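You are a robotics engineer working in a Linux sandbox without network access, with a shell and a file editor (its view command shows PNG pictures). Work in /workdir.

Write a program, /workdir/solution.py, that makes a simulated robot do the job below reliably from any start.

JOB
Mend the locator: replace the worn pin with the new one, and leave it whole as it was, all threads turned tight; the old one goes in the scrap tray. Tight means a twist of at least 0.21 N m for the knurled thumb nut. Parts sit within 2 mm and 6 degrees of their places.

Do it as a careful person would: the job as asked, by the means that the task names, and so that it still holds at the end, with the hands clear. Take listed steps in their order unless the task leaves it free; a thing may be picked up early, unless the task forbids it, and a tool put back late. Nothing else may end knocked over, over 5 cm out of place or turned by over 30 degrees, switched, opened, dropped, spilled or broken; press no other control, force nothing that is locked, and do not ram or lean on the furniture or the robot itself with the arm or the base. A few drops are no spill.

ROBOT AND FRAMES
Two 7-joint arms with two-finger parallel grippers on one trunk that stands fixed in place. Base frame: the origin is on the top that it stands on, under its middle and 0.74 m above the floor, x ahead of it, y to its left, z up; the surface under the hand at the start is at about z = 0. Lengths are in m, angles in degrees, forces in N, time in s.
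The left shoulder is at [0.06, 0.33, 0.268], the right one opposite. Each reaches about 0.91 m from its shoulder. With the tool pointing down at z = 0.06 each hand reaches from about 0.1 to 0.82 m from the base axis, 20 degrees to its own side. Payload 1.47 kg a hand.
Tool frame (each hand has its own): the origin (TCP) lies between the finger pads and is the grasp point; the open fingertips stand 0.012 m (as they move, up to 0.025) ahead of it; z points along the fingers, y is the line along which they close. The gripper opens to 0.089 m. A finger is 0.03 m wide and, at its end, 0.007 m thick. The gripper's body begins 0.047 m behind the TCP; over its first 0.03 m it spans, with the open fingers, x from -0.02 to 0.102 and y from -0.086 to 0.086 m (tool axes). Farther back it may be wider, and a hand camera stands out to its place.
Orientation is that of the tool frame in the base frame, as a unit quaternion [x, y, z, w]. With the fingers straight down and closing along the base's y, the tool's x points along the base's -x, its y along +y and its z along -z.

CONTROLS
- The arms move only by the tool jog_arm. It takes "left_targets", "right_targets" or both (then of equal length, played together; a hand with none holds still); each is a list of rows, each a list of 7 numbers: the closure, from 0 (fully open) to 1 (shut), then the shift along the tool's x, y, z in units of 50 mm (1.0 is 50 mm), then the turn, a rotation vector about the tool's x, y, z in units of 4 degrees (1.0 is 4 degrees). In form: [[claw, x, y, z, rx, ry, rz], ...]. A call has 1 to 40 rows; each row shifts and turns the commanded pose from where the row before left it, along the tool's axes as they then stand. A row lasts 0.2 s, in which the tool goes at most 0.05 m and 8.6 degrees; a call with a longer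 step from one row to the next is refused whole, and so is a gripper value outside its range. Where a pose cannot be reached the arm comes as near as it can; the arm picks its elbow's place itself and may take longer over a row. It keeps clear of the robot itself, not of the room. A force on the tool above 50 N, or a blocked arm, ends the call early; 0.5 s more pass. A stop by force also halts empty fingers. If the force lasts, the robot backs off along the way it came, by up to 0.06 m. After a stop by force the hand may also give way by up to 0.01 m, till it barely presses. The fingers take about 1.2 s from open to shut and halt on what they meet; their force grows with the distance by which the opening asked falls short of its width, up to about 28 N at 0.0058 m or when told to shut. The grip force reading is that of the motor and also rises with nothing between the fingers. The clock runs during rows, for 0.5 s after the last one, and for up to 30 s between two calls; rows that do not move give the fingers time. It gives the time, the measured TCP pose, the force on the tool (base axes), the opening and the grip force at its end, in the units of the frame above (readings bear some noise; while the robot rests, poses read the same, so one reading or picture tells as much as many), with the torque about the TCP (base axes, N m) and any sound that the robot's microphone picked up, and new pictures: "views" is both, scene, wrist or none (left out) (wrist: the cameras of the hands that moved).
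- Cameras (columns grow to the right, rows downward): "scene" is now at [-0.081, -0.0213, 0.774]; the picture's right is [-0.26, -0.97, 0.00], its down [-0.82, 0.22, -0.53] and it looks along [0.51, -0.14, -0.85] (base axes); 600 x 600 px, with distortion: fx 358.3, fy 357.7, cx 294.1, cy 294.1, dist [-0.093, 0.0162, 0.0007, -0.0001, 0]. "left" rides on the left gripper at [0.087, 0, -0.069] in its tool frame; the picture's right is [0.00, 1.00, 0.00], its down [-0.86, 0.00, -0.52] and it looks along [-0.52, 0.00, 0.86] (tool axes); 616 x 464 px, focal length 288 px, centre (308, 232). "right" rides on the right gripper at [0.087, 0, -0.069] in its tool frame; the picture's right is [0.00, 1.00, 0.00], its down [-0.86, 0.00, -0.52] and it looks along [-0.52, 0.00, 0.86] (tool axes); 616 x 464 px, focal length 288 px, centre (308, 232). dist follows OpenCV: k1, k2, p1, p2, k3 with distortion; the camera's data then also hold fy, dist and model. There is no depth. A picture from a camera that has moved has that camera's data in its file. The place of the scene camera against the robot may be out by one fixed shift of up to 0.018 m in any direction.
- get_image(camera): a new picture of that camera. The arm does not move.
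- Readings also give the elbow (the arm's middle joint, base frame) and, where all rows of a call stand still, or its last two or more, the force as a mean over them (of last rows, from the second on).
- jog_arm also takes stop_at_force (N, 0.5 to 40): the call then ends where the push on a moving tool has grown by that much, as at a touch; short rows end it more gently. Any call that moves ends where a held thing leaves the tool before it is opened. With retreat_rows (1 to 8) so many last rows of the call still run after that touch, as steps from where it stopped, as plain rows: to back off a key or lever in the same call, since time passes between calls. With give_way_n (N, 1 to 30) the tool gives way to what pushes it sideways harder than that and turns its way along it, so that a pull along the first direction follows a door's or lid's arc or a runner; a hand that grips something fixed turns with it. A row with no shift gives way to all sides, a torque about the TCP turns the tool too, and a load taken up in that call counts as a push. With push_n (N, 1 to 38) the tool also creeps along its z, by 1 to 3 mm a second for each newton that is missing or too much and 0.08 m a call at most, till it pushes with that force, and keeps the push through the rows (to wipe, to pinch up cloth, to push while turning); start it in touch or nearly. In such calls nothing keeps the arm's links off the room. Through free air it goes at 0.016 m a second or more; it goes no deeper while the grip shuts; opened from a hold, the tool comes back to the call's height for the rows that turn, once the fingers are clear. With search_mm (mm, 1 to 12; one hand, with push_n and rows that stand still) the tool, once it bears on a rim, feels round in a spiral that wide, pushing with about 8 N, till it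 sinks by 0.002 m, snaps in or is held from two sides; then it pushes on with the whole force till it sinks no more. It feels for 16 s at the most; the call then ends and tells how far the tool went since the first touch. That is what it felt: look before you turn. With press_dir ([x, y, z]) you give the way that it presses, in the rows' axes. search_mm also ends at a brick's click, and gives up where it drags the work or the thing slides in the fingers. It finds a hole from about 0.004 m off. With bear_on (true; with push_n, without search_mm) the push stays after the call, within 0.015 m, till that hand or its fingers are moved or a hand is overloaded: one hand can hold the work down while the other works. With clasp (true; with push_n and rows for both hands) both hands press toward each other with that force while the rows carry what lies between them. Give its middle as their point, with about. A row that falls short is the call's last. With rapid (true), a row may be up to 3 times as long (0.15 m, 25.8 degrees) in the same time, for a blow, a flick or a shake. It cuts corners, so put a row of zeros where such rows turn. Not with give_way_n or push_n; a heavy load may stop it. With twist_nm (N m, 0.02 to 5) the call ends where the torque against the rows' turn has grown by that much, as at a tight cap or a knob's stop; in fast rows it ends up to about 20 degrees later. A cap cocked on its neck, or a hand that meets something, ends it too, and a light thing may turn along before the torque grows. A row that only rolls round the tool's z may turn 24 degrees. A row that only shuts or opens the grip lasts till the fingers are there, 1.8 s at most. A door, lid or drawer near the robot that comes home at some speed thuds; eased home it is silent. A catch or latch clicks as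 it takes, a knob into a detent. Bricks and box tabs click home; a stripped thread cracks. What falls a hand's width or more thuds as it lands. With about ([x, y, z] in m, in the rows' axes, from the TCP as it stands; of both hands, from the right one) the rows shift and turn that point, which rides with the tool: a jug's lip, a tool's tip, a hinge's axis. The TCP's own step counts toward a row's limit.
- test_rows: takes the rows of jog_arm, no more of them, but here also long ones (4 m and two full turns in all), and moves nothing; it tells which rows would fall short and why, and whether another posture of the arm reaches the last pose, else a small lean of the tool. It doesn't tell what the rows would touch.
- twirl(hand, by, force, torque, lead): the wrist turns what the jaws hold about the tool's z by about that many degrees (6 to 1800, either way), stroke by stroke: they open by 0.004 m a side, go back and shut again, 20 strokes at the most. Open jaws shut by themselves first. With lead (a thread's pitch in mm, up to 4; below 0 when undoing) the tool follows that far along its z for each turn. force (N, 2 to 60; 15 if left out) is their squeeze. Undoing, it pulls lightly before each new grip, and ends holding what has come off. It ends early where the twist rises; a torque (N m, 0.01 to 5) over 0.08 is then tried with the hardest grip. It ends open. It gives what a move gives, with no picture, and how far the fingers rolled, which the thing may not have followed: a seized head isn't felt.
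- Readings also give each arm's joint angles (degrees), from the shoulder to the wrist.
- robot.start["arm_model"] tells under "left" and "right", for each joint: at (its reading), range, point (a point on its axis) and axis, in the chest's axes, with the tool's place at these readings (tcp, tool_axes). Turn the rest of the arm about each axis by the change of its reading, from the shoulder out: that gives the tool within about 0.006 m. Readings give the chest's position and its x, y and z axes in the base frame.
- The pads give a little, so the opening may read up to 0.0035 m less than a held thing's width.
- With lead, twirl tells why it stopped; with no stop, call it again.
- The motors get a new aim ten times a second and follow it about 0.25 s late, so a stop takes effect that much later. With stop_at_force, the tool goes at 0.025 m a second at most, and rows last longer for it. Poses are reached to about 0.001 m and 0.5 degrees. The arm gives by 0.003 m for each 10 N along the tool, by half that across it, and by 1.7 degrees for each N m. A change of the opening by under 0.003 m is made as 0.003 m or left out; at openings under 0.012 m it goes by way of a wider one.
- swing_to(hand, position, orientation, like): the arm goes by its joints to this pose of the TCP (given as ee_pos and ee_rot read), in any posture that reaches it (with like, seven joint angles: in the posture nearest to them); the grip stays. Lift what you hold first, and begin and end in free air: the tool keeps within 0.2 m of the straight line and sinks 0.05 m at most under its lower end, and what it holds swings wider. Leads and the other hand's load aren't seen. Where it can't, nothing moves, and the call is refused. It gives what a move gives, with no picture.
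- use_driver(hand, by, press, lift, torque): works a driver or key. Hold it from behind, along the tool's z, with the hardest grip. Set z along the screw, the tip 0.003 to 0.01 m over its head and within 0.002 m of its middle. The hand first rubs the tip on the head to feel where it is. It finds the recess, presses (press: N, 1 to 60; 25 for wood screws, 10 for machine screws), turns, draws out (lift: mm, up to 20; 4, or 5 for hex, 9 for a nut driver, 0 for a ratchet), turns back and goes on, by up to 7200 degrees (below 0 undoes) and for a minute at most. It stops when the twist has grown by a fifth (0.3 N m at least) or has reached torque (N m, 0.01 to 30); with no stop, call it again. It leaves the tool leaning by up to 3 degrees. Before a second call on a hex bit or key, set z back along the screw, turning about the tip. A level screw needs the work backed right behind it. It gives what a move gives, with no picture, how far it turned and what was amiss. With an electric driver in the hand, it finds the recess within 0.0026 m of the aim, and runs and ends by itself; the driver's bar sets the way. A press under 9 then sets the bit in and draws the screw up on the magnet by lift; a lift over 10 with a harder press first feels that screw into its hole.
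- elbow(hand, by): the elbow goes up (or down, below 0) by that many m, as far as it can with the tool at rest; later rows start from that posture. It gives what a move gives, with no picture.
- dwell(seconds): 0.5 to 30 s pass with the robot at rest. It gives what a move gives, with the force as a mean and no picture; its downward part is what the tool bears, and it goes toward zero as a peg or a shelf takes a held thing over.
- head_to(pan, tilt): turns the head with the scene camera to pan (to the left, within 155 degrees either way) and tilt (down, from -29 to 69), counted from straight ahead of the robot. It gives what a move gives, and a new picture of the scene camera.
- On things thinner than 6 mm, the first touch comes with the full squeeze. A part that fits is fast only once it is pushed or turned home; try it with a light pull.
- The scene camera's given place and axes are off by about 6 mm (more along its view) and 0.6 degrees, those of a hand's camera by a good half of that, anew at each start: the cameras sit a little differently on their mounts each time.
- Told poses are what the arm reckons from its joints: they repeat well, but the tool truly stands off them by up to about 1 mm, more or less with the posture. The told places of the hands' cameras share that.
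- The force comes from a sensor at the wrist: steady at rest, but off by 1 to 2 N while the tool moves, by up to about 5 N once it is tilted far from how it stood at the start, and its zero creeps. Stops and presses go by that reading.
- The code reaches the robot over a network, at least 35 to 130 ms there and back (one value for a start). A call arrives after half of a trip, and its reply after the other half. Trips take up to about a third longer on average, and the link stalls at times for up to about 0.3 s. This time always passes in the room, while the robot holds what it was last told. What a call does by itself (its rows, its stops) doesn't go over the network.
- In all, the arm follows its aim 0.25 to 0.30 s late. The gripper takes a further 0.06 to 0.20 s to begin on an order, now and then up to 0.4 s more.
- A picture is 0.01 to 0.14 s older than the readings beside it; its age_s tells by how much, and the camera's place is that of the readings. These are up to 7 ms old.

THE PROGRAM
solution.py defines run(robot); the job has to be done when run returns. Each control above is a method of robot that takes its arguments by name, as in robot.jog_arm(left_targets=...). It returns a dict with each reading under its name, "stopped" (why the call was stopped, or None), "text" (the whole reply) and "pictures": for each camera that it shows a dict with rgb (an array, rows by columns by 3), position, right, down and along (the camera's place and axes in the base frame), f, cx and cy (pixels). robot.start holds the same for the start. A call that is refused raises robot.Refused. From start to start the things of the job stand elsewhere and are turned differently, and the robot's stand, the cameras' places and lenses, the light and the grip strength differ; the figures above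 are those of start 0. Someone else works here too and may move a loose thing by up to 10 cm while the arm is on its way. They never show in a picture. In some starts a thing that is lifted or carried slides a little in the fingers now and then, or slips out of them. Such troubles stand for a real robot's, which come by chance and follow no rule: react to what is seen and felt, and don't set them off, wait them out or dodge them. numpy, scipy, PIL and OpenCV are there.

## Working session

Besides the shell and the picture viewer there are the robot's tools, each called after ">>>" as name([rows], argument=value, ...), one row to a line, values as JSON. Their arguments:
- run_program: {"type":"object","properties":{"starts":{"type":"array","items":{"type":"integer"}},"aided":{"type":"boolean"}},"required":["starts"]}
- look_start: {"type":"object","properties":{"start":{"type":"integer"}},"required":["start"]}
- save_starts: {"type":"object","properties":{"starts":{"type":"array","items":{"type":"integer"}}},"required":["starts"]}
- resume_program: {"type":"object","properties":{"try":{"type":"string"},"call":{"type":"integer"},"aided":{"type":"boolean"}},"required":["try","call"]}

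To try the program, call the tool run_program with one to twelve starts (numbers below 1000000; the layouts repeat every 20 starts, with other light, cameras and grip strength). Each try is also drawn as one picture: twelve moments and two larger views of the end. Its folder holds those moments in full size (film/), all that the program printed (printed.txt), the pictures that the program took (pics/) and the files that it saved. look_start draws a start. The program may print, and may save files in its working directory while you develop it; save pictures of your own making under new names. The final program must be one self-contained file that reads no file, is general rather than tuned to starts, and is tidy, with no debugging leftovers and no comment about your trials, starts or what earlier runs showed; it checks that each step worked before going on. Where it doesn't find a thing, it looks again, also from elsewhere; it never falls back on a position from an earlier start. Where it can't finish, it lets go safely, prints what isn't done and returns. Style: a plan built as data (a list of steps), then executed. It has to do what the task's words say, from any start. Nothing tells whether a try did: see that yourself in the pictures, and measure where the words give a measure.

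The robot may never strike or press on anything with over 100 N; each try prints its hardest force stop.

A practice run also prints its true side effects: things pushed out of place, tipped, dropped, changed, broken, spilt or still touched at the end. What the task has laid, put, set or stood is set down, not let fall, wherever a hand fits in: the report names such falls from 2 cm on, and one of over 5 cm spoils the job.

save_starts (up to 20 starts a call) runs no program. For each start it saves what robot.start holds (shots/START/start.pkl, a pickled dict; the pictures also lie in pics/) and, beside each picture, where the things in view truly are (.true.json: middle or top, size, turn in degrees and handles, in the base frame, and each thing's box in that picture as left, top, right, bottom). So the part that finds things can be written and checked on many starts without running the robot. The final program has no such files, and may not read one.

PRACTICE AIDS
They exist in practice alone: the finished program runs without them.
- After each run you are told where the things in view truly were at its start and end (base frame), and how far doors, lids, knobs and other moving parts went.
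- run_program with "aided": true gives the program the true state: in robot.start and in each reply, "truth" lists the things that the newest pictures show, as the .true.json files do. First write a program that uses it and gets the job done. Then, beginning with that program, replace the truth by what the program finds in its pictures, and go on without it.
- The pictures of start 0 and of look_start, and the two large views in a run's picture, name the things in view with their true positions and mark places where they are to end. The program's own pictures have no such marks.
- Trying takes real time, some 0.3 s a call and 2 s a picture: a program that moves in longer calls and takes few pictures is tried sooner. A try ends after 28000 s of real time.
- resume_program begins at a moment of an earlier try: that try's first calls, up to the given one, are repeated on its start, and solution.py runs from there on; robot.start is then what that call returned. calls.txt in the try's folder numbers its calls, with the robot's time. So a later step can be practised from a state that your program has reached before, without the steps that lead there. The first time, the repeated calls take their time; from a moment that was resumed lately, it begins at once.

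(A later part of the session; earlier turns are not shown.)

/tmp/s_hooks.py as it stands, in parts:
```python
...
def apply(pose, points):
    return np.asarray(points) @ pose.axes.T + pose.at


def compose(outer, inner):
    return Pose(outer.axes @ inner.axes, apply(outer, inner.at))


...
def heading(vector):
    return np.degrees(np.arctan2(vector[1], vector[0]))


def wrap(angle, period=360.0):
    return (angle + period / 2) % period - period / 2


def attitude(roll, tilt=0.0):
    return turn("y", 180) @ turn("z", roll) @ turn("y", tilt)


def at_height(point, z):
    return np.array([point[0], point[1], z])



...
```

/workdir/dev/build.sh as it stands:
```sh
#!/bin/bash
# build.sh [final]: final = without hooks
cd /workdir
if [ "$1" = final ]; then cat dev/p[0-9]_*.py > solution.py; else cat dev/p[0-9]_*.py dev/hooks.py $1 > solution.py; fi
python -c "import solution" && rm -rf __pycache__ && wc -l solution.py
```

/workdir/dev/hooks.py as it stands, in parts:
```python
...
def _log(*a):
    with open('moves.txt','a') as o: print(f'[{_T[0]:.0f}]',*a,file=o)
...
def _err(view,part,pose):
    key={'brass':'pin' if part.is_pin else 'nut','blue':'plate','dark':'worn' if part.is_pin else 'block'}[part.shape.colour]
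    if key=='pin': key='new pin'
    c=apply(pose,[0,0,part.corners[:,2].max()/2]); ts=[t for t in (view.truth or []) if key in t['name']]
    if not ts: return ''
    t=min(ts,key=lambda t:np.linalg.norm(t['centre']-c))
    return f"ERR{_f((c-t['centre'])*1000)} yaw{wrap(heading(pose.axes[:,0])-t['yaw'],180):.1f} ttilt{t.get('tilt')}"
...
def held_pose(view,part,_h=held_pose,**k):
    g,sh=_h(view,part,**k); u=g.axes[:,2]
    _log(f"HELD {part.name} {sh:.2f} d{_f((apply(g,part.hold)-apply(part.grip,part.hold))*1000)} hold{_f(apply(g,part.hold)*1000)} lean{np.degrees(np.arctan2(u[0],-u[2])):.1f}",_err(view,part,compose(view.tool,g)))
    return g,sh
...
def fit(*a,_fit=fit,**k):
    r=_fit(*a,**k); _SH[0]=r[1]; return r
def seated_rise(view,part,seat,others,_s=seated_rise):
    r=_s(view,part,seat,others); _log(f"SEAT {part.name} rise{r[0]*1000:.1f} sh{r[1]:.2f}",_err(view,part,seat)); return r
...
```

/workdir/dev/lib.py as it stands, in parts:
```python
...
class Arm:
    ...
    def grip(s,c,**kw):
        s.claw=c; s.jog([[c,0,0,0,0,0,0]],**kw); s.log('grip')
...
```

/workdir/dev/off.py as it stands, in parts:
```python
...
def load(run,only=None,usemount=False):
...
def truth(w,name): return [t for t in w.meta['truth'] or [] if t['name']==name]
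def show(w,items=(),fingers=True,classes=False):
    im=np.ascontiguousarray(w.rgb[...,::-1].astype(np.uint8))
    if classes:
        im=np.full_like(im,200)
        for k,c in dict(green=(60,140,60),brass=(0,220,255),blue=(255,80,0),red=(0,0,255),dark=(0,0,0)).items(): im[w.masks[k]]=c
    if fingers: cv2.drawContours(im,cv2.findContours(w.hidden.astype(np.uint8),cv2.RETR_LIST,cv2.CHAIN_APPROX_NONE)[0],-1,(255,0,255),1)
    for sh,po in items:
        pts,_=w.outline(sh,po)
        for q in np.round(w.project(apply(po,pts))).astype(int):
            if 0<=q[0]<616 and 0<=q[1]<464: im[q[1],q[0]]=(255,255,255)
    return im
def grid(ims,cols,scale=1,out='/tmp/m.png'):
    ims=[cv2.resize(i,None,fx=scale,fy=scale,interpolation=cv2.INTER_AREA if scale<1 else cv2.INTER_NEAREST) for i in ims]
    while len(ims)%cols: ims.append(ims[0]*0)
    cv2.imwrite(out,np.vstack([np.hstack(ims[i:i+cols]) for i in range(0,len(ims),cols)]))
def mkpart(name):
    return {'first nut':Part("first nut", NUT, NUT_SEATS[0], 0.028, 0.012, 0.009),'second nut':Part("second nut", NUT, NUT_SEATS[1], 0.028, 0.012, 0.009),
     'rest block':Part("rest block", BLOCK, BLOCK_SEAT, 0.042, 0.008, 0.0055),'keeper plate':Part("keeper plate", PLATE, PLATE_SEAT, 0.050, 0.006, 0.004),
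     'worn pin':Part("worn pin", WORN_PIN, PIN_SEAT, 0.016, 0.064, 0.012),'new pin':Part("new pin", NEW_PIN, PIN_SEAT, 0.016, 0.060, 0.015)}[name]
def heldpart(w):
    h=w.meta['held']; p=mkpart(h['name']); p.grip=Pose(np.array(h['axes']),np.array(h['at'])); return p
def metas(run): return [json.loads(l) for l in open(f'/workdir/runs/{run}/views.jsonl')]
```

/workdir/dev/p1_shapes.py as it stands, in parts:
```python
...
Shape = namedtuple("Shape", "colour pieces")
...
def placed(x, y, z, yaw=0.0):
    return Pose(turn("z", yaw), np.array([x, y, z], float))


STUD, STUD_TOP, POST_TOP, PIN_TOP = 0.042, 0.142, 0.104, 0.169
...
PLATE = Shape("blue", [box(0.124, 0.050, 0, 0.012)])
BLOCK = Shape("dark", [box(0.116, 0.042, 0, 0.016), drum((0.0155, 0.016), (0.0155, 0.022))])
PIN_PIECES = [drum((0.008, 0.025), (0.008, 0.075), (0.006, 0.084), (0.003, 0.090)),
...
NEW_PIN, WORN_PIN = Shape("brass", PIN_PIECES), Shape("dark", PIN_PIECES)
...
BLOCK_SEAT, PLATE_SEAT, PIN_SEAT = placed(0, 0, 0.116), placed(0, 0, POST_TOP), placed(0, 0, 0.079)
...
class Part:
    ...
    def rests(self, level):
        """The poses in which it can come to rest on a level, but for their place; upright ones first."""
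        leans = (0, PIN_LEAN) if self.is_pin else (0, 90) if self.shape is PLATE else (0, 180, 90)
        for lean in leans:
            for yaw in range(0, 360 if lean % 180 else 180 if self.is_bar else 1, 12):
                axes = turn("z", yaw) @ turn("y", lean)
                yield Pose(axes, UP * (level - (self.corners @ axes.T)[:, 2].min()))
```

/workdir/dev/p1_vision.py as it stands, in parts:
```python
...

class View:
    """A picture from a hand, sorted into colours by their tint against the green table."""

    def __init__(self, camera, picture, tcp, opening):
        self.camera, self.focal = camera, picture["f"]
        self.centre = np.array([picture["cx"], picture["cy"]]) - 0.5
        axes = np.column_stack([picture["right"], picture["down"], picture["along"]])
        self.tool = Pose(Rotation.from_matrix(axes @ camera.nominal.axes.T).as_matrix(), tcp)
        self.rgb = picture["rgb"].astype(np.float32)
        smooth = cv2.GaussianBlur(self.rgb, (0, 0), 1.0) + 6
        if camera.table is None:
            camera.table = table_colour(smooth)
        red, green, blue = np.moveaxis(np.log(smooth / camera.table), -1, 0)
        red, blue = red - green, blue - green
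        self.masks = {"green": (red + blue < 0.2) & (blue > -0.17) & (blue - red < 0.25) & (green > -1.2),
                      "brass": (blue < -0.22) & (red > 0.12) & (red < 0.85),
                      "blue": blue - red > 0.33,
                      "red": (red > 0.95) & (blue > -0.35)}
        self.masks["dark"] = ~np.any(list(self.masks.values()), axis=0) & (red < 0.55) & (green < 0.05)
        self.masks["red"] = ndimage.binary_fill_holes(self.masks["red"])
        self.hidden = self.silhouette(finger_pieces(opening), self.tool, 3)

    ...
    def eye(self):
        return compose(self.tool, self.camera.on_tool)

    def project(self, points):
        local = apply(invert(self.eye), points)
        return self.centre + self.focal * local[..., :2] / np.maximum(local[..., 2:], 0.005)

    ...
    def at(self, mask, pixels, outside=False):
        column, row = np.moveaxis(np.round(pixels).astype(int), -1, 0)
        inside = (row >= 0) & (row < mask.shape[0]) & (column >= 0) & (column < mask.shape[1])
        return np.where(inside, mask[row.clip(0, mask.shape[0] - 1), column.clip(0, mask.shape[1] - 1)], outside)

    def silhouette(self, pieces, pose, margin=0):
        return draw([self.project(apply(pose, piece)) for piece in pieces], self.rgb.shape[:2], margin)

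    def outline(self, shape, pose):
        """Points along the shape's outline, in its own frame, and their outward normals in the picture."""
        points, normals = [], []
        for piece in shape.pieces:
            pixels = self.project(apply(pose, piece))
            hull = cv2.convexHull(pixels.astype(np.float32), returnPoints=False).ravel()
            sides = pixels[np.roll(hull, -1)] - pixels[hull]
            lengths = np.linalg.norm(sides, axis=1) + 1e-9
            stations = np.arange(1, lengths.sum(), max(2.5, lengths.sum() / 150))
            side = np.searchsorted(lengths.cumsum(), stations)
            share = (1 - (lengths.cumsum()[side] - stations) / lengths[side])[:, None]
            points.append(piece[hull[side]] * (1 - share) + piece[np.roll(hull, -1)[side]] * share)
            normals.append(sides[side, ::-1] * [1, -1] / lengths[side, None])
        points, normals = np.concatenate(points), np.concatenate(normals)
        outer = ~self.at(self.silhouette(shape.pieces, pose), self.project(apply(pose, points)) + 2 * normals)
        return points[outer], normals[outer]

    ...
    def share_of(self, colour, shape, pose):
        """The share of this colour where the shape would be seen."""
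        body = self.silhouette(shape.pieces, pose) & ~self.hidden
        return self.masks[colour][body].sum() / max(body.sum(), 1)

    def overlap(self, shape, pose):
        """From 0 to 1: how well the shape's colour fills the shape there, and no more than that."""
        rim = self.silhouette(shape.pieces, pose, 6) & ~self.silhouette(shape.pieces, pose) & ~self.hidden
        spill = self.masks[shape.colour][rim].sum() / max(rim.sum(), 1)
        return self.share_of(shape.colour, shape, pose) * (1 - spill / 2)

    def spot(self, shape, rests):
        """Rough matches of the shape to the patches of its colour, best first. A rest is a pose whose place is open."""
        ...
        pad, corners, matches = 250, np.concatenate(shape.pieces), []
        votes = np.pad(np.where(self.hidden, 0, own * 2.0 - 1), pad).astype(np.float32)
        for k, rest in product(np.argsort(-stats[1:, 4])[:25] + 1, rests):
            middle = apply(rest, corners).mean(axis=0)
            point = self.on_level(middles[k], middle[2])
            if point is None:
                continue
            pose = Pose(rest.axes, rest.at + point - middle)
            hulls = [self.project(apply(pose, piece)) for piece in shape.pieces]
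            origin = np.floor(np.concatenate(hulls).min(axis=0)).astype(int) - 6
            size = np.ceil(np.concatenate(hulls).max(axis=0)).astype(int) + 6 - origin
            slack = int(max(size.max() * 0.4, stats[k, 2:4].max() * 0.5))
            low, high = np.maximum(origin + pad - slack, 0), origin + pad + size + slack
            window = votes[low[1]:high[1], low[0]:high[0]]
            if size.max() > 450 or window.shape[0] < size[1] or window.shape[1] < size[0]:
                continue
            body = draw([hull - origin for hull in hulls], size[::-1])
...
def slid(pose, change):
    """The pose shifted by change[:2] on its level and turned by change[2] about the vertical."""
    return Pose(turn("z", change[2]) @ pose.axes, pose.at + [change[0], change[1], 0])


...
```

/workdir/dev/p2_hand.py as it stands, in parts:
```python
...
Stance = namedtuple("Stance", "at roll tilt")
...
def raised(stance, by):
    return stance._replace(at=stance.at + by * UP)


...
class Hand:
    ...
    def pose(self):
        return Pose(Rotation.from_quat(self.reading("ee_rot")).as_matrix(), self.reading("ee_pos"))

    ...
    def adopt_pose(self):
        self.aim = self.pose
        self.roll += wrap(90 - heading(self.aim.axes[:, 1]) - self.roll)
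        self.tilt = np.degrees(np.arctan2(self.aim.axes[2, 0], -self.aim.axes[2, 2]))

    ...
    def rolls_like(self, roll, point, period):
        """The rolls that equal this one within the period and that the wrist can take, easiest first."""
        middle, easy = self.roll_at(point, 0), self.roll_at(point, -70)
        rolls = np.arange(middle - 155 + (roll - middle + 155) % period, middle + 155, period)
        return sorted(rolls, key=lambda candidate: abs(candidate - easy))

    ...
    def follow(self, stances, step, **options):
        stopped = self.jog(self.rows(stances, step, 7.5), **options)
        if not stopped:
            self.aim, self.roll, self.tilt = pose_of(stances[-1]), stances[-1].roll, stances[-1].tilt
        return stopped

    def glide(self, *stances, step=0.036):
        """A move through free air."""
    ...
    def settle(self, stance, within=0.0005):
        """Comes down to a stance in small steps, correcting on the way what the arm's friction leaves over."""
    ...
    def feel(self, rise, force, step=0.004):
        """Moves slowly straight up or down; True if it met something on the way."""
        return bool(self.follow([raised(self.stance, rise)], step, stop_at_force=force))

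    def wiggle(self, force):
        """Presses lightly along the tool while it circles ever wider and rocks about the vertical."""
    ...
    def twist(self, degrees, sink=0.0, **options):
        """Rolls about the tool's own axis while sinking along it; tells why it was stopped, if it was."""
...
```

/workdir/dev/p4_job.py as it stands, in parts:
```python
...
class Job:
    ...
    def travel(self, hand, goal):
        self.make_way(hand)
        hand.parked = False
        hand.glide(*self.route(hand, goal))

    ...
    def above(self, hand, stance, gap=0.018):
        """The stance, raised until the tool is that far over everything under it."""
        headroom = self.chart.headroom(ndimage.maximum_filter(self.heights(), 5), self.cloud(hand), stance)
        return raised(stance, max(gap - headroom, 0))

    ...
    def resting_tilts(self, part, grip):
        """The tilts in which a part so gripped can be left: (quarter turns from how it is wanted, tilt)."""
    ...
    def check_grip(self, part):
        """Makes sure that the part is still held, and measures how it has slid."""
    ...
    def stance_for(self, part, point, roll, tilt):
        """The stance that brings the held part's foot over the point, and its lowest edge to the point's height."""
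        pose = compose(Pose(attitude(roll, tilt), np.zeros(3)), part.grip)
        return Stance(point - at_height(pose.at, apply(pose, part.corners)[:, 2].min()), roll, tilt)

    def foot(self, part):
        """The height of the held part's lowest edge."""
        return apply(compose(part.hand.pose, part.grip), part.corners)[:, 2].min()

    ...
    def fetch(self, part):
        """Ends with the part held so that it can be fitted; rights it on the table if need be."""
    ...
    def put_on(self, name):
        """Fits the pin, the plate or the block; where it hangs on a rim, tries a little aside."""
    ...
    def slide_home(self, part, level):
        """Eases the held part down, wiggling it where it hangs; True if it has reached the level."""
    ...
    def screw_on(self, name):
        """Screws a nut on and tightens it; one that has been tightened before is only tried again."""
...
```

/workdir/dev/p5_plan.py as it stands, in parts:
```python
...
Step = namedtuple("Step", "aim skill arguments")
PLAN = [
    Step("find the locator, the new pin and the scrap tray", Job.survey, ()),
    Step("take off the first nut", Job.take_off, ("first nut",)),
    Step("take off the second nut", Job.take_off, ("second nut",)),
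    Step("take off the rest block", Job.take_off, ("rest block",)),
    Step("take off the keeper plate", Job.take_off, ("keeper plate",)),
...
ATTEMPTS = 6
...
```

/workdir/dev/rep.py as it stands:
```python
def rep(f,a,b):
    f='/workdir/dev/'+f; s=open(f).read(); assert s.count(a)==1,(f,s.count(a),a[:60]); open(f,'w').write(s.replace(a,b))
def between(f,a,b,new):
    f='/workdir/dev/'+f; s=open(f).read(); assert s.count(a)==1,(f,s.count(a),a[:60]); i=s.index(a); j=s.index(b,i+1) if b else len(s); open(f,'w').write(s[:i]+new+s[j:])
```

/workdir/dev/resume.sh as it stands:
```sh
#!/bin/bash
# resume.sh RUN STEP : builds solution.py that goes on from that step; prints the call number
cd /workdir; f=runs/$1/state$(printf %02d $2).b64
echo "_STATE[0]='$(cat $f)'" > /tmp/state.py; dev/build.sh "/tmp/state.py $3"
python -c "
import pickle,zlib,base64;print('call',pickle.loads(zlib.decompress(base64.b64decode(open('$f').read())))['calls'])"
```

```bash
cd /workdir; cat > /tmp/t2.py <<'EOF'
exec(open('/workdir/dev/off.py').read())
import collections
E=collections.defaultdict(list)
for run in ['014_start1','015_start1','016_start100','016_start101','016_start102','016_start103','016_start104','016_start105']:
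    ms=metas(run)
    tab=[m['n'] for m in ms if m['mount'][0] and not m['held'] and any('block' in t['name'] and t['centre'][2]<0.012 and not t.get('tilt') and np.hypot(t['centre'][0]-m['at'][0],t['centre'][1]-m['at'][1])<.03 for t in m['truth'] or [])][:4]
    held=[m['n'] for m in ms if m['held'] and m['held']['name']=='rest block'][:4]
    seat=[m['n'] for m in ms if m['who'].startswith('rise<check_seat') and any('block' in t['name'] and t['centre'][2]>.1 for t in m['truth'])][:1]
    V=load(run,tab+held+seat,True)
    for n in tab:
        v=V[n]; t=truth(v,'black rest block')[0]; p=placed(t['centre'][0]+.002,t['centre'][1]-.002,0,t['yaw']+2)
        c,sh=fit(lambda c:[(v,BLOCK,slid(p,c),[])],[.005,.005,5],(12,6,3,2)); q=slid(p,c)
        d=(q.at-t['centre'])@q.axes*1000
        E['tab'].append([d[0],d[1],wrap(heading(q.axes[:,0])-t['yaw'],180),sh,v.overlap(BLOCK,q),v.spot(BLOCK,list(mkpart('rest block').rests(0)))[0].score])
    for n in held:
        v=V[n]; t=truth(v,'black rest block')[0]; part=heldpart(v); g,sh=held_pose(v,part); q=compose(v.tool,g)
        d=(apply(q,[0,0,.011])-t['centre'])@v.tool.axes*1000
        E['held'].append([d[0],d[2],np.degrees(np.arcsin(q.axes[:,2]@v.tool.axes[:,0])),t.get('tilt') or 0,sh])
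    for n in seat:
        v=V[n]; l=v.meta['loc']; L=placed(*l); E['seat'].append(seated_rise(v,mkpart('rest block'),compose(L,BLOCK_SEAT),[(NEW_PIN,compose(L,PIN_SEAT))])*np.array([1000,1]))
for k,e in E.items():
    e=np.array(e); print(k,len(e),'mean',e.mean(0),'rms',np.sqrt((e**2).mean(0)),'min',e.min(0),'max',e.max(0))
EOF
python /tmp/t2.py
cat > /tmp/e3.py <<'EOF'
exec(open('/workdir/dev/rep.py').read())
V='p1_vision.py'
rep('p1_shapes.py','BLOCK = Shape("dark",','BLOCK = Shape("grey",')
rep(V,'''        self.masks["dark"] = ~np.any(list(self.masks.values()), axis=0) & (red < 0.55) & (green < 0.05)
''','''        self.masks["dark"] = ~np.any(list(self.masks.values()), axis=0) & (red < 0.55) & (green < 0.05)
        self.masks["grey"] = self.masks["dark"] & (red + blue > 0.25)
''')
rep(V,'''class View:''','''def coloured(shape, pose):
    """The pieces of a shape that show its colour. The block's sides mirror the table, so it is its upper face."""
    if shape is not BLOCK:
        return shape.pieces
    return [shape.pieces[0][np.argsort(apply(pose, shape.pieces[0])[:, 2])[4:]]]


class View:''')
rep(V,'''        for piece in shape.pieces:
            pixels''','''        for piece in coloured(shape, pose):
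            pixels''')
rep(V,'outer = ~self.at(self.silhouette(shape.pieces, pose), self','outer = ~self.at(self.silhouette(coloured(shape, pose), pose), self')
rep(V,'body = self.silhouette(shape.pieces, pose) & ~self.hidden','body = self.silhouette(coloured(shape, pose), pose) & ~self.hidden')
rep(V,'''        rim = self.silhouette(shape.pieces, pose, 6) & ~self.silhouette(shape.pieces, pose) & ~self.hidden
''','''        pieces = coloured(shape, pose)
        rim = self.silhouette(pieces, pose, 6) & ~self.silhouette(pieces, pose) & ~self.hidden
''')
rep(V,'hulls = [self.project(apply(pose, piece)) for piece in shape.pieces]','hulls = [self.project(apply(pose, piece)) for piece in coloured(shape, pose)]')
rep('hooks.py',"'dark':'worn' if part.is_pin else 'block'","'dark':'worn','grey':'block'")
rep('off.py',"dark=(0,0,0))","dark=(0,0,0),grey=(90,60,90))")
EOF
python /tmp/e3.py; python /tmp/t2.py
```

```text
tab 15 mean [-0.38  0.34  0.06  0.73  0.83  0.63] rms [0.95 0.78 0.66 0.74 0.84 0.63] min [-2.6  -0.39 -0.67  0.43  0.76  0.55] max [0.52 2.37 1.74 0.94 0.91 0.72]
held 23 mean [ 0.45 -0.04  0.14  0.09  0.66] rms [1.02 0.69 0.5  0.29 0.67] min [-0.69 -1.14 -0.55  0.    0.49] max [3.16 1.75 1.53 1.   0.83]
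seat 4 mean [0.11 0.57] rms [0.4  0.57] min [-0.34  0.51] max [0.51 0.62]
tab 15 mean [-0.46  0.21 -0.15  0.9   0.85  0.63] rms [1.01 0.67 0.29 0.91 0.85 0.63] min [-2.67 -1.14 -0.63  0.71  0.79  0.54] max [0.52 1.26 0.39 0.99 0.94 0.77]
held 23 mean [ 0.45 -0.08  0.08  0.09  0.87] rms [1.01 0.57 0.38 0.29 0.89] min [-0.67 -1.14 -0.34  0.    0.48] max [3.09 1.29 1.54 1.   1.  ]
seat 4 mean [0.18 0.73] rms [0.41 0.74] min [-0.31  0.63] max [0.57 0.81]
```

```bash
cd /workdir; cat >> /tmp/t2.py <<'EOF'
print(np.array(E['tab'])); print(np.array(E['held']))
V=load('016_start104',[74,75,76],True); ims=[]
for n in (74,75,76):
    v=V[n]; t=truth(v,'black rest block')[0]; print(t,v.meta['at']); p=placed(*t['centre'][:2],t['centre'][2]-.011,t['yaw']); ims.append(show(v,[(BLOCK,p)]))
for n in (74,75,76):
    v=V[n]; t=truth(v,'black rest block')[0]; p=placed(*t['centre'][:2],t['centre'][2]-.011,t['yaw']); ims.append(show(v,[(BLOCK,p)],classes=True))
grid(ims,3,.8)
EOF
python /tmp/t2.py | tail -42
```

```text
seat 4 mean [0.18 0.73] rms [0.41 0.74] min [-0.31  0.63] max [0.57 0.81]
[[-1.14 -0.11 -0.29  0.89  0.82  0.54]
 [-0.98  0.24 -0.32  0.96  0.87  0.57]
 [ 0.52  0.1  -0.19  0.97  0.83  0.55]
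 [ 0.35 -0.24 -0.22  0.98  0.83  0.55]
 [ 0.42  0.43 -0.11  0.93  0.89  0.65]
 [ 0.23  0.09 -0.13  0.99  0.9   0.62]
 [ 0.17  0.22 -0.15  0.87  0.87  0.6 ]
 [-1.44 -1.14  0.39  0.83  0.79  0.68]
 [-0.49  0.1  -0.06  0.94  0.8   0.77]
 [-0.17  1.23 -0.07  0.95  0.79  0.69]
 [ 0.21  0.54 -0.    0.82  0.8   0.71]
 [-1.62  1.26 -0.63  0.76  0.81  0.55]
 [-2.67  1.16 -0.61  0.71  0.85  0.62]
 [-0.02 -0.4   0.08  0.95  0.94  0.66]
 [-0.32 -0.25  0.11  0.97  0.92  0.65]]
[[-0.16 -0.31  0.09  0.    0.96]
 [ 0.47 -0.26  0.04  0.    0.96]
 [ 0.96 -0.3   0.08  0.    0.67]
 [ 1.09 -0.74  0.05  0.    0.7 ]
 [-0.48  0.24  0.13  0.    0.98]
 [-0.6   0.3   0.31  0.    0.95]
 [ 0.11  0.74  0.13  0.    0.88]
 [ 0.03  0.56 -0.08  0.    0.94]
 [-0.13 -0.82 -0.13  0.    0.96]
 [-0.67  0.36  0.09  0.    0.96]
 [-0.18 -0.25 -0.28  0.    0.91]
 [ 0.37 -1.14 -0.22  0.    0.96]
 [ 0.03 -0.04 -0.24  0.    0.97]
 [ 0.11 -0.35 -0.34  0.    0.95]
 [ 0.31 -0.43 -0.02  0.    1.  ]
 [ 0.33 -0.69 -0.18  0.    0.85]
 [ 0.7   1.29  0.42  1.    0.61]
 [ 3.09  0.51 -0.11  0.    0.48]
 [ 2.8   0.38  1.54  1.    0.53]
 [ 0.23 -0.3  -0.07  0.    0.96]
 [ 1.03 -0.11 -0.02  0.    0.96]
 [ 0.91  0.21  0.23  0.    0.97]
 [-0.01 -0.62  0.35  0.    0.97]]
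{'name': 'black rest block', 'centre': [0.268, -0.572, 0.011], 'size': [0.116, 0.042, 0.022], 'yaw': -90.0, 'tilt': 0, 'foot_top_z': [0.0, 0.022]} [0.2695, -0.5712, 0.0587]
{'name': 'black rest block', 'centre': [0.269, -0.572, 0.03], 'size': [0.116, 0.042, 0.022], 'yaw': -91.0, 'tilt': 0, 'foot_top_z': [0.019, 0.041]} [0.2691, -0.5692, 0.0446]
{'name': 'black rest block', 'centre': [0.285, -0.002, 0.192], 'size': [0.116, 0.042, 0.022], 'yaw': -91.0, 'tilt': 1, 'foot_top_z': [0.179, 0.204]} [0.2848, 0.0001, 0.2087]
```

View /tmp/m.png

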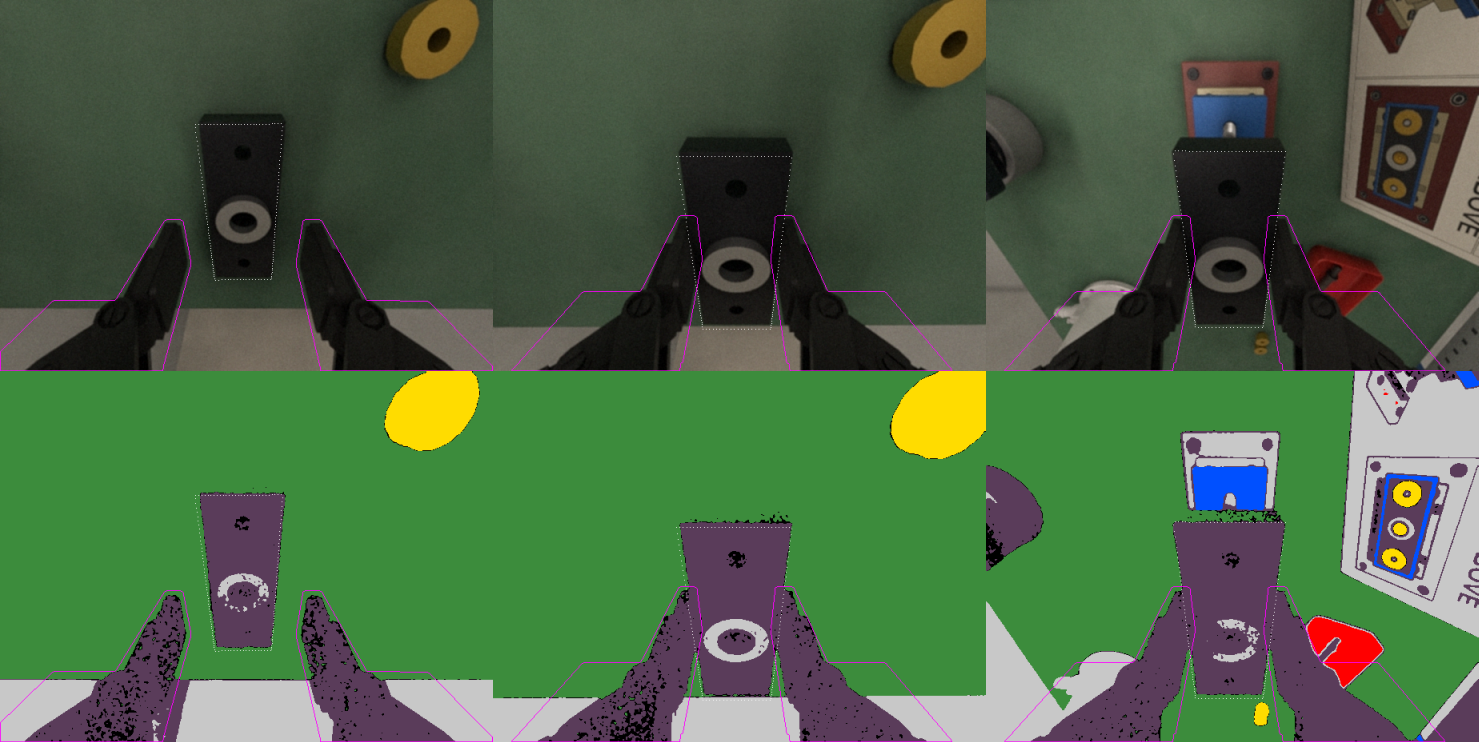

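```bash
cd /workdir; cat > /tmp/e4.py <<'EOF'
exec(open('/workdir/dev/rep.py').read())
between('p2_hand.py','    def wiggle(self, force):','    def twist(self, degrees','''    def wiggle(self, force):
        """Presses lightly along the tool while it goes to and fro in all directions and rocks about the vertical."""
        middle, phases = self.stance, np.linspace(0, np.pi, 37)[1:]
        self.follow([Stance(middle.at + 0.0015 * np.sin(8 * phase) * np.array([np.cos(phase), np.sin(phase), 0]),
                            middle.roll + 0.9 * np.sin(6 * phase), middle.tilt) for phase in phases], 0.01, push_n=force)
        self.adopt_pose()

''')
EOF
python /tmp/e4.py; cat > /tmp/x1.py <<'EOF'
def _exp(s,name):
    part=s.parts[name]; tilt=s.fetch(part); hand=part.hand; seat=compose(hand.locator,part.seat)
    length = attitude(0, tilt) @ part.grip.axes[:, 0]
    roll=hand.rolls_like(heading(length) - heading(seat.axes[:, 0]), seat.at, 180)[0]
    s.travel(hand,s.above(hand,s.stance_for(part,seat.at,roll,tilt),.012)); s.check_grip(part)
    for x,y,yaw in [(0,0,0),(0,.8,0),(0,-1,0),(.8,0,0),(-.8,.5,0),(0,0,.6),(0,0,-.6),(.5,.5,.5),(0,1.3,0),(1.2,0,0),(-.7,-.7,-.6),(0,0,1.2)]:
        tilt=s.resting_tilts(part,part.grip)[0][1]
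        hand.settle(s.stance_for(part,at_height(seat.at,PIN_TOP+.003)+[x/1e3,y/1e3,0],roll+yaw,tilt))
        ok=s.slide_home(part,seat.at[2]); _log('RESULT',x,y,yaw,ok,f'{s.foot(part)*1000:.1f} tilt{tilt:.1f}')
        hand.feel(PIN_TOP+.004-s.foot(part),20); s.check_grip(part)
    s.put_on(name)
PLAN[7]=Step('exp plate',_exp,('keeper plate',)); PLAN[8]=Step('exp block',_exp,('rest block',)); del PLAN[9:]; ATTEMPTS=1
EOF
dev/resume.sh 016_start104 7 /tmp/x1.py
```

```text
1493 solution.py
call 277
```

>>> resume_program(try="016_start104", call=277, aided=true)

```text
start 104: the program ran to its end; ended at 1169 s after 270 calls; force stops 0; side effects: none; picture: runs/018_start104/film.png
truly, at the start (base frame, m): new pin middle [0.34, 0.2, 0.053], turned -90.0 degrees; blue keeper plate middle [0.285, 0.0, 0.11], turned -90.0 degrees; black rest block middle [0.285, 0.0, 0.127], turned -90.0 degrees; knurled thumb nut middle [0.285, 0.042, 0.141], turned -90.0 degrees; knurled thumb nut middle [0.285, -0.042, 0.141], turned -90.0 degrees; worn pin middle [0.285, 0.0, 0.124], turned -90.0 degrees; loc scrap top [0.444, -0.267, 0.004], turned -112.0 degrees; leaflet middle [0.499, 0.129, 0.133], turned -80.0 degrees; scrap tray middle [0.444, -0.267, 0.018], turned -112.0 degrees
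truly, at the end (base frame, m): new pin middle [0.285, 0.0, 0.124], turned -177.0 degrees; blue keeper plate middle [0.285, -0.001, 0.11], turned -90.0 degrees; black rest block middle [0.285, 0.0, 0.127], turned -90.0 degrees; knurled thumb nut middle [0.347, -0.482, 0.009], turned 62.0 degrees; knurled thumb nut middle [0.348, -0.445, 0.009], turned -125.0 degrees; worn pin middle [0.446, -0.258, 0.014], turned 156.0 degrees; loc scrap top [0.445, -0.267, 0.004], turned -112.0 degrees; leaflet middle [0.499, 0.129, 0.133], turned -80.0 degrees; scrap tray middle [0.445, -0.267, 0.018], turned -112.0 degrees
The locator is mended.
```

```bash
cd /workdir; grep -E "slide_home|RESULT|TROUBLE" runs/018_start104/moves.txt | sed -E 's/ q\(.*//; s/^\[[0-9]*\] //; s/<slide_home[a-z_<]* r \(/ (/; s/ w[0-9.]+//' | cut -c1-80 | paste -s -d'|' | sed 's/RESULT \([^|]*\)|/\n   => \1\n/g' | sed -E 's/ F\([^)]*\)//g; s/ t[-0-9.]+ / /g'
```

```text
feel (284.9 1.1 149.3) r90.1 T0.01|wiggle (284.8 1.1 130.3) r90.2 T0.01|
   => 0 0 0 True 105.5 tilt0.4
feel (284.2 2.2 166.4) r90.2 T0.00|wiggle (285.6 1.2 156.1) r90.2 T0.02|feel (285.6 1.0 152.3) r90.2 T0.02|wiggle (285.3 0.9 134.9) r90.2 T0.02|feel (285.2 1.0 134.2) r90.1 T0.01|wiggle (285.5 1.0 128.3) r90.0 T0.07|
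   => 0 0.8 0 True 103.3 tilt0.5
feel (284.8 0.3 144.3) r90.6 T0.02|wiggle (285.4 1.1 128.2) r90.2 T-0.01|
   => 0 -1 0 True 103.1 tilt0.7
feel (285.5 0.8 165.6) r90.6 T0.01|wiggle (285.6 0.8 144.6) r90.1 T0.05|feel (285.4 0.9 144.8) r90.1 T0.01|wiggle (285.3 0.7 131.9) r90.3 T0.02|feel (285.6 0.6 129.8) r90.3 T0.01|
   => 0.8 0 0 True 104.7 tilt1.3
feel (283.8 1.4 166.5) r90.3 T0.01|wiggle (284.5 1.0 155.1) r90.2 T0.07|feel (284.5 0.7 150.2) r90.2 T0.02|wiggle (284.7 0.9 144.0) r90.1 T0.07|feel (284.2 0.9 144.3) r90.0 T0.05|wiggle (284.3 0.9 144.0) r90.1 T0.05|
   => -0.8 0.5 0 False 119.2 tilt1.7
feel (284.4 1.5 166.2) r90.8 T0.01|wiggle (284.9 0.9 162.5) r91.0 T0.04|feel (284.8 0.9 162.9) r90.8 T0.05|wiggle (285.1 0.7 151.0) r90.8 T0.02|feel (285.0 0.9 149.5) r91.0 T0.03|wiggle (285.2 1.0 143.8) r90.8 T0.06|feel (285.0 1.1 144.1) r90.8 T0.04|wiggle (285.4 1.1 143.8) r90.8 T0.07|
   => 0 0 0.6 False 118.9 tilt1.9
feel (285.0 0.9 128.3) r90.0 T0.01|
   => 0 0 -0.6 True 103.5 tilt2.0
feel (285.7 1.8 166.0) r91.0 T0.02|wiggle (285.0 1.2 151.4) r91.0 T0.08|feel (285.2 1.2 147.4) r90.9 T0.03|wiggle (285.5 1.2 144.0) r91.0 T0.18|feel (285.5 1.3 144.0) r91.0 T0.04|wiggle (285.7 1.2 144.0) r90.5 T0.11|
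   => 0.5 0.5 0.5 False 119.4 tilt1.8
feel (285.0 2.5 166.2) r90.2 T0.00|wiggle (285.4 1.7 165.6) r89.8 T0.05|
   => 0 1.3 0 False 141.1 tilt1.8
feel (286.2 0.9 166.3) r90.2 T0.01|wiggle (285.6 0.9 150.6) r90.3 T0.15|feel (285.4 0.8 150.1) r90.3 T0.07|wiggle (285.7 1.0 144.0) r90.1 T0.10|feel (285.7 1.0 144.0) r90.2 T0.04|wiggle (285.8 1.0 143.9) r90.2 T0.09|
   => 1.2 0 0 False 119.3 tilt2.2
feel (284.5 -0.5 142.9) r89.8 T-0.06|wiggle (284.7 0.2 128.2) r89.7 T0.00|
   => -0.7 -0.7 -0.6 True 103.7 tilt2.3
feel (285.0 0.7 165.5) r91.5 T0.01|wiggle (285.0 0.7 153.6) r91.2 T0.18|feel (285.3 0.7 143.8) r91.3 T0.27|wiggle (285.4 0.2 143.7) r91.1 T0.56|
   => 0 0 1.2 False 119.1 tilt2.4
feel (285.1 -0.0 127.8) r90.2 T0.02|feel (285.5 1.4 169.3) r90.3 T0.01|wiggle (285.4 1.4 153.5) r90.0 T-0.01|feel (285.0 1.4 153.0) r89.9 T0.02|wiggle (285.3 1.4 143.8) r90.0 T0.09|
   => 0 0 0 True 117.3 tilt-0.3
feel (284.7 1.8 143.8) r90.2 T0.09|
   => 0 0.8 0 True 117.3 tilt-0.8
feel (284.5 1.7 168.6) r90.2 T0.06|wiggle (284.6 1.6 150.4) r90.3 T0.08|feel (284.8 1.9 148.5) r90.4 T0.05|wiggle (285.0 1.8 147.5) r90.2 T0.08|
   => 0 -1 0 False 120.9 tilt-1.4
feel (285.7 1.6 169.3) r90.5 T0.02|wiggle (285.5 1.7 151.1) r90.2 T0.05|feel (285.2 1.7 147.5) r90.3 T0.02|wiggle (285.7 1.7 147.4) r90.2 T0.07|
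   => 0.8 0 0 False 120.9 tilt-1.5
feel (283.9 2.1 169.0) r90.6 T-0.03|wiggle (284.5 1.9 148.7) r90.0 T0.14|feel (284.4 2.0 147.6) r90.0 T0.09|wiggle (284.4 2.1 143.7) r90.0 T0.15|
   => -0.8 0.5 0 True 116.9 tilt-1.9
feel (284.7 2.0 168.7) r91.0 T0.03|wiggle (285.1 2.0 152.0) r90.9 T0.07|feel (285.3 1.9 148.8) r91.0 T0.07|wiggle (285.0 2.0 143.6) r91.0 T0.35|
   => 0 0 0.6 True 116.9 tilt-2.3
feel (284.7 2.2 147.8) r89.9 T0.02|wiggle (285.1 2.2 143.6) r89.7 T0.01|
   => 0 0 -0.6 True 116.5 tilt-3.1
feel (285.6 2.7 169.8) r91.1 T0.01|wiggle (285.3 2.4 149.5) r90.6 T0.07|feel (285.3 2.4 147.9) r90.6 T0.01|wiggle (285.5 2.2 144.2) r90.3 T0.19|
   => 0.5 0.5 0.5 True 117.3 tilt-3.4
feel (284.5 3.6 149.9) r90.4 T0.07|wiggle (284.7 3.9 143.7) r90.4 T-0.05|
   => 0 1.3 0 True 116.6 tilt-4.3
feel (285.8 2.7 169.1) r90.2 T0.01|wiggle (285.6 2.5 154.7) r90.0 T0.04|feel (285.5 2.5 149.9) r90.2 T0.01|wiggle (285.5 2.8 147.7) r90.2 T0.06|feel (285.5 2.7 147.9) r90.1 T0.00|wiggle (285.8 2.7 147.8) r89.9 T0.08|
   => 1.2 0 0 False 120.5 tilt-4.9
feel (284.2 2.6 169.2) r89.8 T0.00|wiggle (284.4 2.7 153.9) r89.8 T-0.02|feel (284.5 2.6 152.1) r89.9 T-0.05|wiggle (284.6 2.5 148.2) r89.8 T0.00|feel (284.4 2.5 148.3) r90.1 T-0.06|wiggle (284.7 2.4 148.1) r89.6 T0.03|
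   => -0.7 -0.7 -0.6 False 120.5 tilt-5.1
feel (285.2 2.9 169.7) r91.4 T0.01|wiggle (285.0 2.5 157.8) r91.0 T0.38|feel (285.0 2.2 155.4) r91.0 T0.28|wiggle (285.2 2.0 148.3) r91.1 T0.32|feel (285.2 2.0 148.3) r91.1 T0.30|wiggle (285.1 1.9 148.4) r91.0 T0.23|
   => 0 0 1.2 False 121.0 tilt-4.8
feel (284.7 2.4 144.2) r90.4 T0.00
```

```bash
cd /workdir; cat > /tmp/e5.py <<'EOF'
exec(open('/workdir/dev/rep.py').read())
between('p2_hand.py','    def wiggle(self, force):','    def twist(self, degrees','''    def find_middle(self):
        """Feels both ways for the ends of the play that the held thing has, and goes to the middle of it."""
        middle = np.hstack(self.stance)
        for axis, probe in ((3, 1.6), (0, 0.002), (1, 0.002), (3, 1.4)):
            ends = []
            for side in (probe, -probe):
                state = middle + side * np.eye(5)[axis]
                self.glide(Stance(state[:3], *state[3:]))
                ends.append(np.r_[self.pose.at, self.roll + wrap(90 - heading(self.pose.axes[:, 1]) - self.roll)][axis])
            middle[axis] = np.mean(ends)
        middle = Stance(middle[:3], *middle[3:])
        self.settle(middle, 0.0003)

''')
between('p4_job.py','    def slide_home(self, part, level):','    def screw_on(self, name):','''    def slide_home(self, part, level):
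        """Eases the held part down, centring it anew wherever it catches; True if it has reached the level."""
        hand, rim = part.hand, STUD_TOP if part.is_bar else POST_TOP
        for _ in range(6):
            hand.feel(level - 0.003 - self.foot(part), 4)
            if not level + 0.0018 < self.foot(part) < rim - 0.004:
                break
            hand.glide(raised(hand.stance, 0.002))
            hand.find_middle()
        return self.foot(part) < level + 0.0018

''')
EOF
python /tmp/e5.py; cat > /tmp/x1.py <<'EOF'
def _exp(s,name):
    part=s.parts[name]; tilt=s.fetch(part); hand=part.hand; seat=compose(hand.locator,part.seat)
    length = attitude(0, tilt) @ part.grip.axes[:, 0]
    roll=hand.rolls_like(heading(length) - heading(seat.axes[:, 0]), seat.at, 180)[0]
    s.travel(hand,s.above(hand,s.stance_for(part,seat.at,roll,tilt),.012)); s.check_grip(part)
    for x,y,yaw in [(0,0,0),(0,-1,0),(.6,-.5,0),(-.6,-.5,0),(0,-.5,.6),(0,-.5,-.6),(.5,0,.3),(0,-1.5,0),(-.7,-.7,-.6),(0,-.5,.9),(0,0,0),(0,-.5,0)]:
        tilt=s.resting_tilts(part,part.grip)[0][1]
        hand.settle(s.stance_for(part,at_height(seat.at,PIN_TOP+.003)+[x/1e3,y/1e3,0],roll+yaw,tilt))
        ok=s.slide_home(part,seat.at[2]); _log('RESULT',x,y,yaw,ok,f'{s.foot(part)*1000:.1f} tilt{tilt:.1f}')
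        hand.feel(PIN_TOP+.004-s.foot(part),20); s.check_grip(part)
    s.put_on(name)
PLAN[7]=Step('exp plate',_exp,('keeper plate',)); PLAN[8]=Step('exp block',_exp,('rest block',)); del PLAN[9:]; ATTEMPTS=1
EOF
dev/resume.sh 016_start104 7 /tmp/x1.py
```

```text
1499 solution.py
call 277
```

>>> resume_program(try="016_start104", call=277, aided=true)

```text
start 104: the program ran to its end; ended at 914 s after 362 calls; force stops 0; side effects: none; picture: runs/019_start104/film.png
truly, at the start (base frame, m): new pin middle [0.34, 0.2, 0.053], turned -90.0 degrees; blue keeper plate middle [0.285, 0.0, 0.11], turned -90.0 degrees; black rest block middle [0.285, 0.0, 0.127], turned -90.0 degrees; knurled thumb nut middle [0.285, 0.042, 0.141], turned -90.0 degrees; knurled thumb nut middle [0.285, -0.042, 0.141], turned -90.0 degrees; worn pin middle [0.285, 0.0, 0.124], turned -90.0 degrees; loc scrap top [0.444, -0.267, 0.004], turned -112.0 degrees; leaflet middle [0.499, 0.129, 0.133], turned -80.0 degrees; scrap tray middle [0.444, -0.267, 0.018], turned -112.0 degrees
truly, at the end (base frame, m): new pin middle [0.285, 0.0, 0.124], turned -177.0 degrees; blue keeper plate middle [0.285, 0.0, 0.11], turned -90.0 degrees; black rest block middle [0.285, 0.0, 0.127], turned -90.0 degrees; knurled thumb nut middle [0.347, -0.482, 0.009], turned 62.0 degrees; knurled thumb nut middle [0.348, -0.445, 0.009], turned -125.0 degrees; worn pin middle [0.446, -0.258, 0.014], turned 156.0 degrees; loc scrap top [0.445, -0.267, 0.004], turned -112.0 degrees; leaflet middle [0.499, 0.129, 0.133], turned -80.0 degrees; scrap tray middle [0.445, -0.267, 0.018], turned -112.0 degrees
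The locator is mended.
```

```bash
cd /workdir; grep -E "feel<slide_home|RESULT|TROUBLE" runs/019_start104/moves.txt | sed -E 's/ q\(.*//; s/^\[[0-9]*\] //; s/<slide_home[a-z_<]* r \(/ (/; s/ w[0-9.]+//' | cut -c1-80 | paste -s -d'|' | sed 's/RESULT \([^|]*\)|/\n   => \1\n/g' | sed -E 's/ F\([^)]*\)//g; s/ t[-0-9.]+ / /g'; grep -E "find_middle|feel<slide" runs/019_start104/moves.txt | sed -E 's/ q\(.*//; s/<slide_home[a-z_<]* r \(/ (/' | head -34
```

```text
feel (284.7 1.4 129.2) r90.1 T0.04|
   => 0 0 0 True 104.4 tilt-0.4
feel (284.3 0.6 150.7) r90.0 T0.00|feel (285.6 0.7 129.1) r90.2 T0.00|
   => 0 -1 0 True 104.0 tilt-0.6
feel (285.1 0.8 129.2) r90.2 T0.01|
   => 0.6 -0.5 0 True 104.7 tilt-0.5
feel (284.6 0.8 133.7) r90.2 T0.05|feel (284.6 1.6 129.0) r90.1 T0.01|
   => -0.6 -0.5 0 True 104.3 tilt-0.6
feel (285.2 1.2 144.3) r90.7 T0.04|feel (285.2 1.8 130.1) r90.4 T0.01|
   => 0 -0.5 0.6 True 105.3 tilt-1.0
feel (284.8 0.9 128.9) r89.7 T0.01|
   => 0 -0.5 -0.6 True 104.2 tilt-0.7
feel (285.0 2.4 166.4) r90.6 T0.01|
   => 0.5 0 0.3 False 142.1 tilt-1.3
feel (284.3 1.2 156.1) r90.0 T-0.01|feel (285.3 1.1 144.5) r90.3 T0.00|feel (285.1 2.0 128.9) r90.2 T0.01|
   => 0 -1.5 0 True 104.6 tilt-1.4
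feel (284.6 1.1 152.0) r89.7 T-0.04|feel (284.9 1.4 144.6) r89.5 T0.00|feel (285.7 1.8 128.9) r90.0 T0.01|
   => -0.7 -0.7 -0.6 True 104.7 tilt-1.8
feel (284.9 2.5 166.1) r91.3 T0.00|
   => 0 -0.5 0.9 False 141.7 tilt-2.3
feel (284.6 2.5 144.2) r90.3 T0.02|feel (284.7 2.4 129.1) r89.8 T-0.01|
   => 0 0 0 True 105.0 tilt-2.4
feel (285.1 1.4 128.7) r90.3 T0.00|
   => 0 -0.5 0 True 104.6 tilt-2.9
feel (284.8 1.9 128.6) r90.3 T0.01|feel (284.3 -0.1 170.3) r89.8 T0.01|
   => 0 0 0 False 141.9 tilt1.3
feel (284.8 -0.4 170.0) r90.5 T0.02|
   => 0 -1 0 False 143.1 tilt0.4
feel (285.1 1.2 168.6) r90.3 T0.01|
   => 0.6 -0.5 0 False 141.3 tilt0.2
feel (284.2 -0.1 170.2) r90.3 T0.01|
   => -0.6 -0.5 0 False 143.1 tilt-0.1
feel (284.3 -0.0 170.2) r90.8 T0.01|
   => 0 -0.5 0.6 False 143.3 tilt-0.3
feel (284.8 -0.3 170.1) r89.4 T0.03|
   => 0 -0.5 -0.6 False 143.1 tilt-0.5
feel (285.6 1.1 170.1) r90.6 T0.00|
   => 0.5 0 0.3 False 143.0 tilt-0.8
feel (284.6 -0.3 169.9) r90.2 T0.01|
   => 0 -1.5 0 False 142.7 tilt-1.3
feel (284.1 0.4 170.1) r89.6 T0.01|
   => -0.7 -0.7 -0.6 False 143.0 tilt-1.3
feel (285.0 1.7 170.7) r91.3 T0.01|
   => 0 -0.5 0.9 False 145.0 tilt-2.9
feel (284.8 2.3 168.9) r90.3 T0.01|
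   => 0 0 0 False 142.0 tilt-2.9
feel (284.4 0.7 169.9) r90.3 T0.01|
   => 0 -0.5 0 False 142.8 tilt-2.8
feel (284.4 2.5 163.8) r90.2 T0.01|feel (284.8 2.5 159.0) r89.9 T0.01|feel (284.7 2.5 147.8) r89.9 T-0.01|feel (285.4 3.1 144.0) r89.8 T0.01
[502] feel (284.7 1.4 129.2) r90.1 t-0.6 F(0.6 0.6 -2.0) T0.04 w50.1
[515] feel (284.3 0.6 150.7) r90.0 t-0.4 F(0.3 1.1 -1.7) T0.00 w50.1
[517] find_middle (285.3 0.7 153.1) r91.0 t-0.6 F(1.8 1.7 -1.9) T0.51 w50.1
[518] find_middle (285.2 0.5 152.8) r89.2 t-0.4 F(1.1 3.1 -2.1) T-0.14 w50.1
[519] find_middle (285.8 0.5 153.0) r90.2 t-0.3 F(-1.3 2.8 -2.2) T0.02 w50.1
[520] find_middle (284.5 0.5 152.9) r90.2 t-0.2 F(3.1 3.4 -2.6) T0.12 w50.1
[520] find_middle (285.4 2.1 153.4) r90.2 t-0.4 F(-0.7 -0.4 -1.6) T0.01 w50.1
[521] find_middle (285.2 0.6 153.3) r90.1 t-0.2 F(0.2 6.1 -3.5) T0.01 w50.1
[522] find_middle (285.1 0.7 153.0) r91.0 t-0.6 F(-0.2 -0.1 -2.1) T0.57 w50.1
[523] find_middle (285.2 0.7 152.8) r89.2 t-0.6 F(-1.4 0.4 -1.9) T-0.01 w50.1
[524] settle<find_middle (285.2 0.7 153.1) r90.2 t-0.6 F(-0.5 0.6 -1.8) T0.01 w50.1
[525] settle<find_middle (285.8 1.7 152.5) r90.2 t-0.6 F(-0.5 0.4 -1.7) T0.01 w50.1
[526] settle<find_middle (285.4 1.5 152.7) r90.2 t-0.4 F(-0.4 0.4 -1.8) T0.01 w50.1
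[527] settle<find_middle (285.2 0.8 153.0) r90.2 t-0.5 F(-0.2 0.4 -1.6) T0.01 w50.1
[528] settle<find_middle (284.6 2.0 152.4) r90.2 t-0.6 F(-0.3 0.1 -2.0) T0.01 w50.1
[529] settle<find_middle (285.8 0.9 153.0) r90.2 t-0.2 F(-0.4 0.4 -1.8) T0.01 w50.1
[531] feel (285.6 0.7 129.1) r90.2 t-0.2 F(-0.5 0.5 -1.8) T0.00 w50.1
[542] feel (285.1 0.8 129.2) r90.2 t-0.6 F(-0.6 0.1 -1.4) T0.01 w50.1
[553] feel (284.6 0.8 133.7) r90.2 t-0.6 F(0.5 1.1 -1.6) T0.05 w50.1
[555] find_middle (284.9 0.8 135.8) r90.9 t-0.6 F(4.7 1.9 -3.7) T0.59 w50.1
[556] find_middle (285.1 0.8 136.2) r89.3 t-0.7 F(2.9 2.1 -1.7) T-0.22 w50.1
[557] find_middle (285.2 0.9 135.4) r90.0 t-0.3 F(-1.1 2.3 -1.5) T0.01 w50.1
[557] find_middle (284.5 0.7 136.2) r90.0 t-0.4 F(4.6 2.9 -2.2) T0.09 w50.1
[558] find_middle (284.6 2.0 135.5) r90.0 t-0.8 F(1.1 -0.6 -1.4) T0.04 w50.1
[559] find_middle (284.4 0.6 136.3) r90.0 t-0.4 F(1.5 5.2 -2.6) T-0.03 w50.1
[560] find_middle (285.2 0.8 136.3) r90.9 t-0.8 F(2.2 -0.1 -1.0) T0.39 w50.1
[561] find_middle (285.2 1.1 135.9) r89.4 t-0.8 F(2.4 -0.3 -1.2) T-0.16 w50.1
[562] settle<find_middle (284.5 1.1 135.8) r90.1 t-0.8 F(0.5 0.4 -1.9) T0.01 w50.1
[563] settle<find_middle (284.6 1.2 135.3) r90.1 t-0.7 F(-0.1 0.2 -1.9) T0.02 w50.1
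[564] settle<find_middle (284.7 1.0 135.8) r90.1 t-0.5 F(-0.4 0.2 -1.8) T0.02 w50.1
[564] settle<find_middle (284.7 1.0 135.8) r90.1 t-0.5 F(-0.4 0.3 -1.7) T0.01 w50.1
[565] settle<find_middle (284.9 1.7 135.7) r90.1 t-0.2 F(-0.5 0.1 -1.7) T0.00 w50.1
[566] settle<find_middle (284.7 1.8 135.9) r90.1 t-0.7 F(-0.3 0.2 -1.7) T-0.01 w50.1
[568] feel (284.6 1.6 129.0) r90.1 t-0.8 F(-0.1 0.3 -1.8) T0.01 w50.1
```

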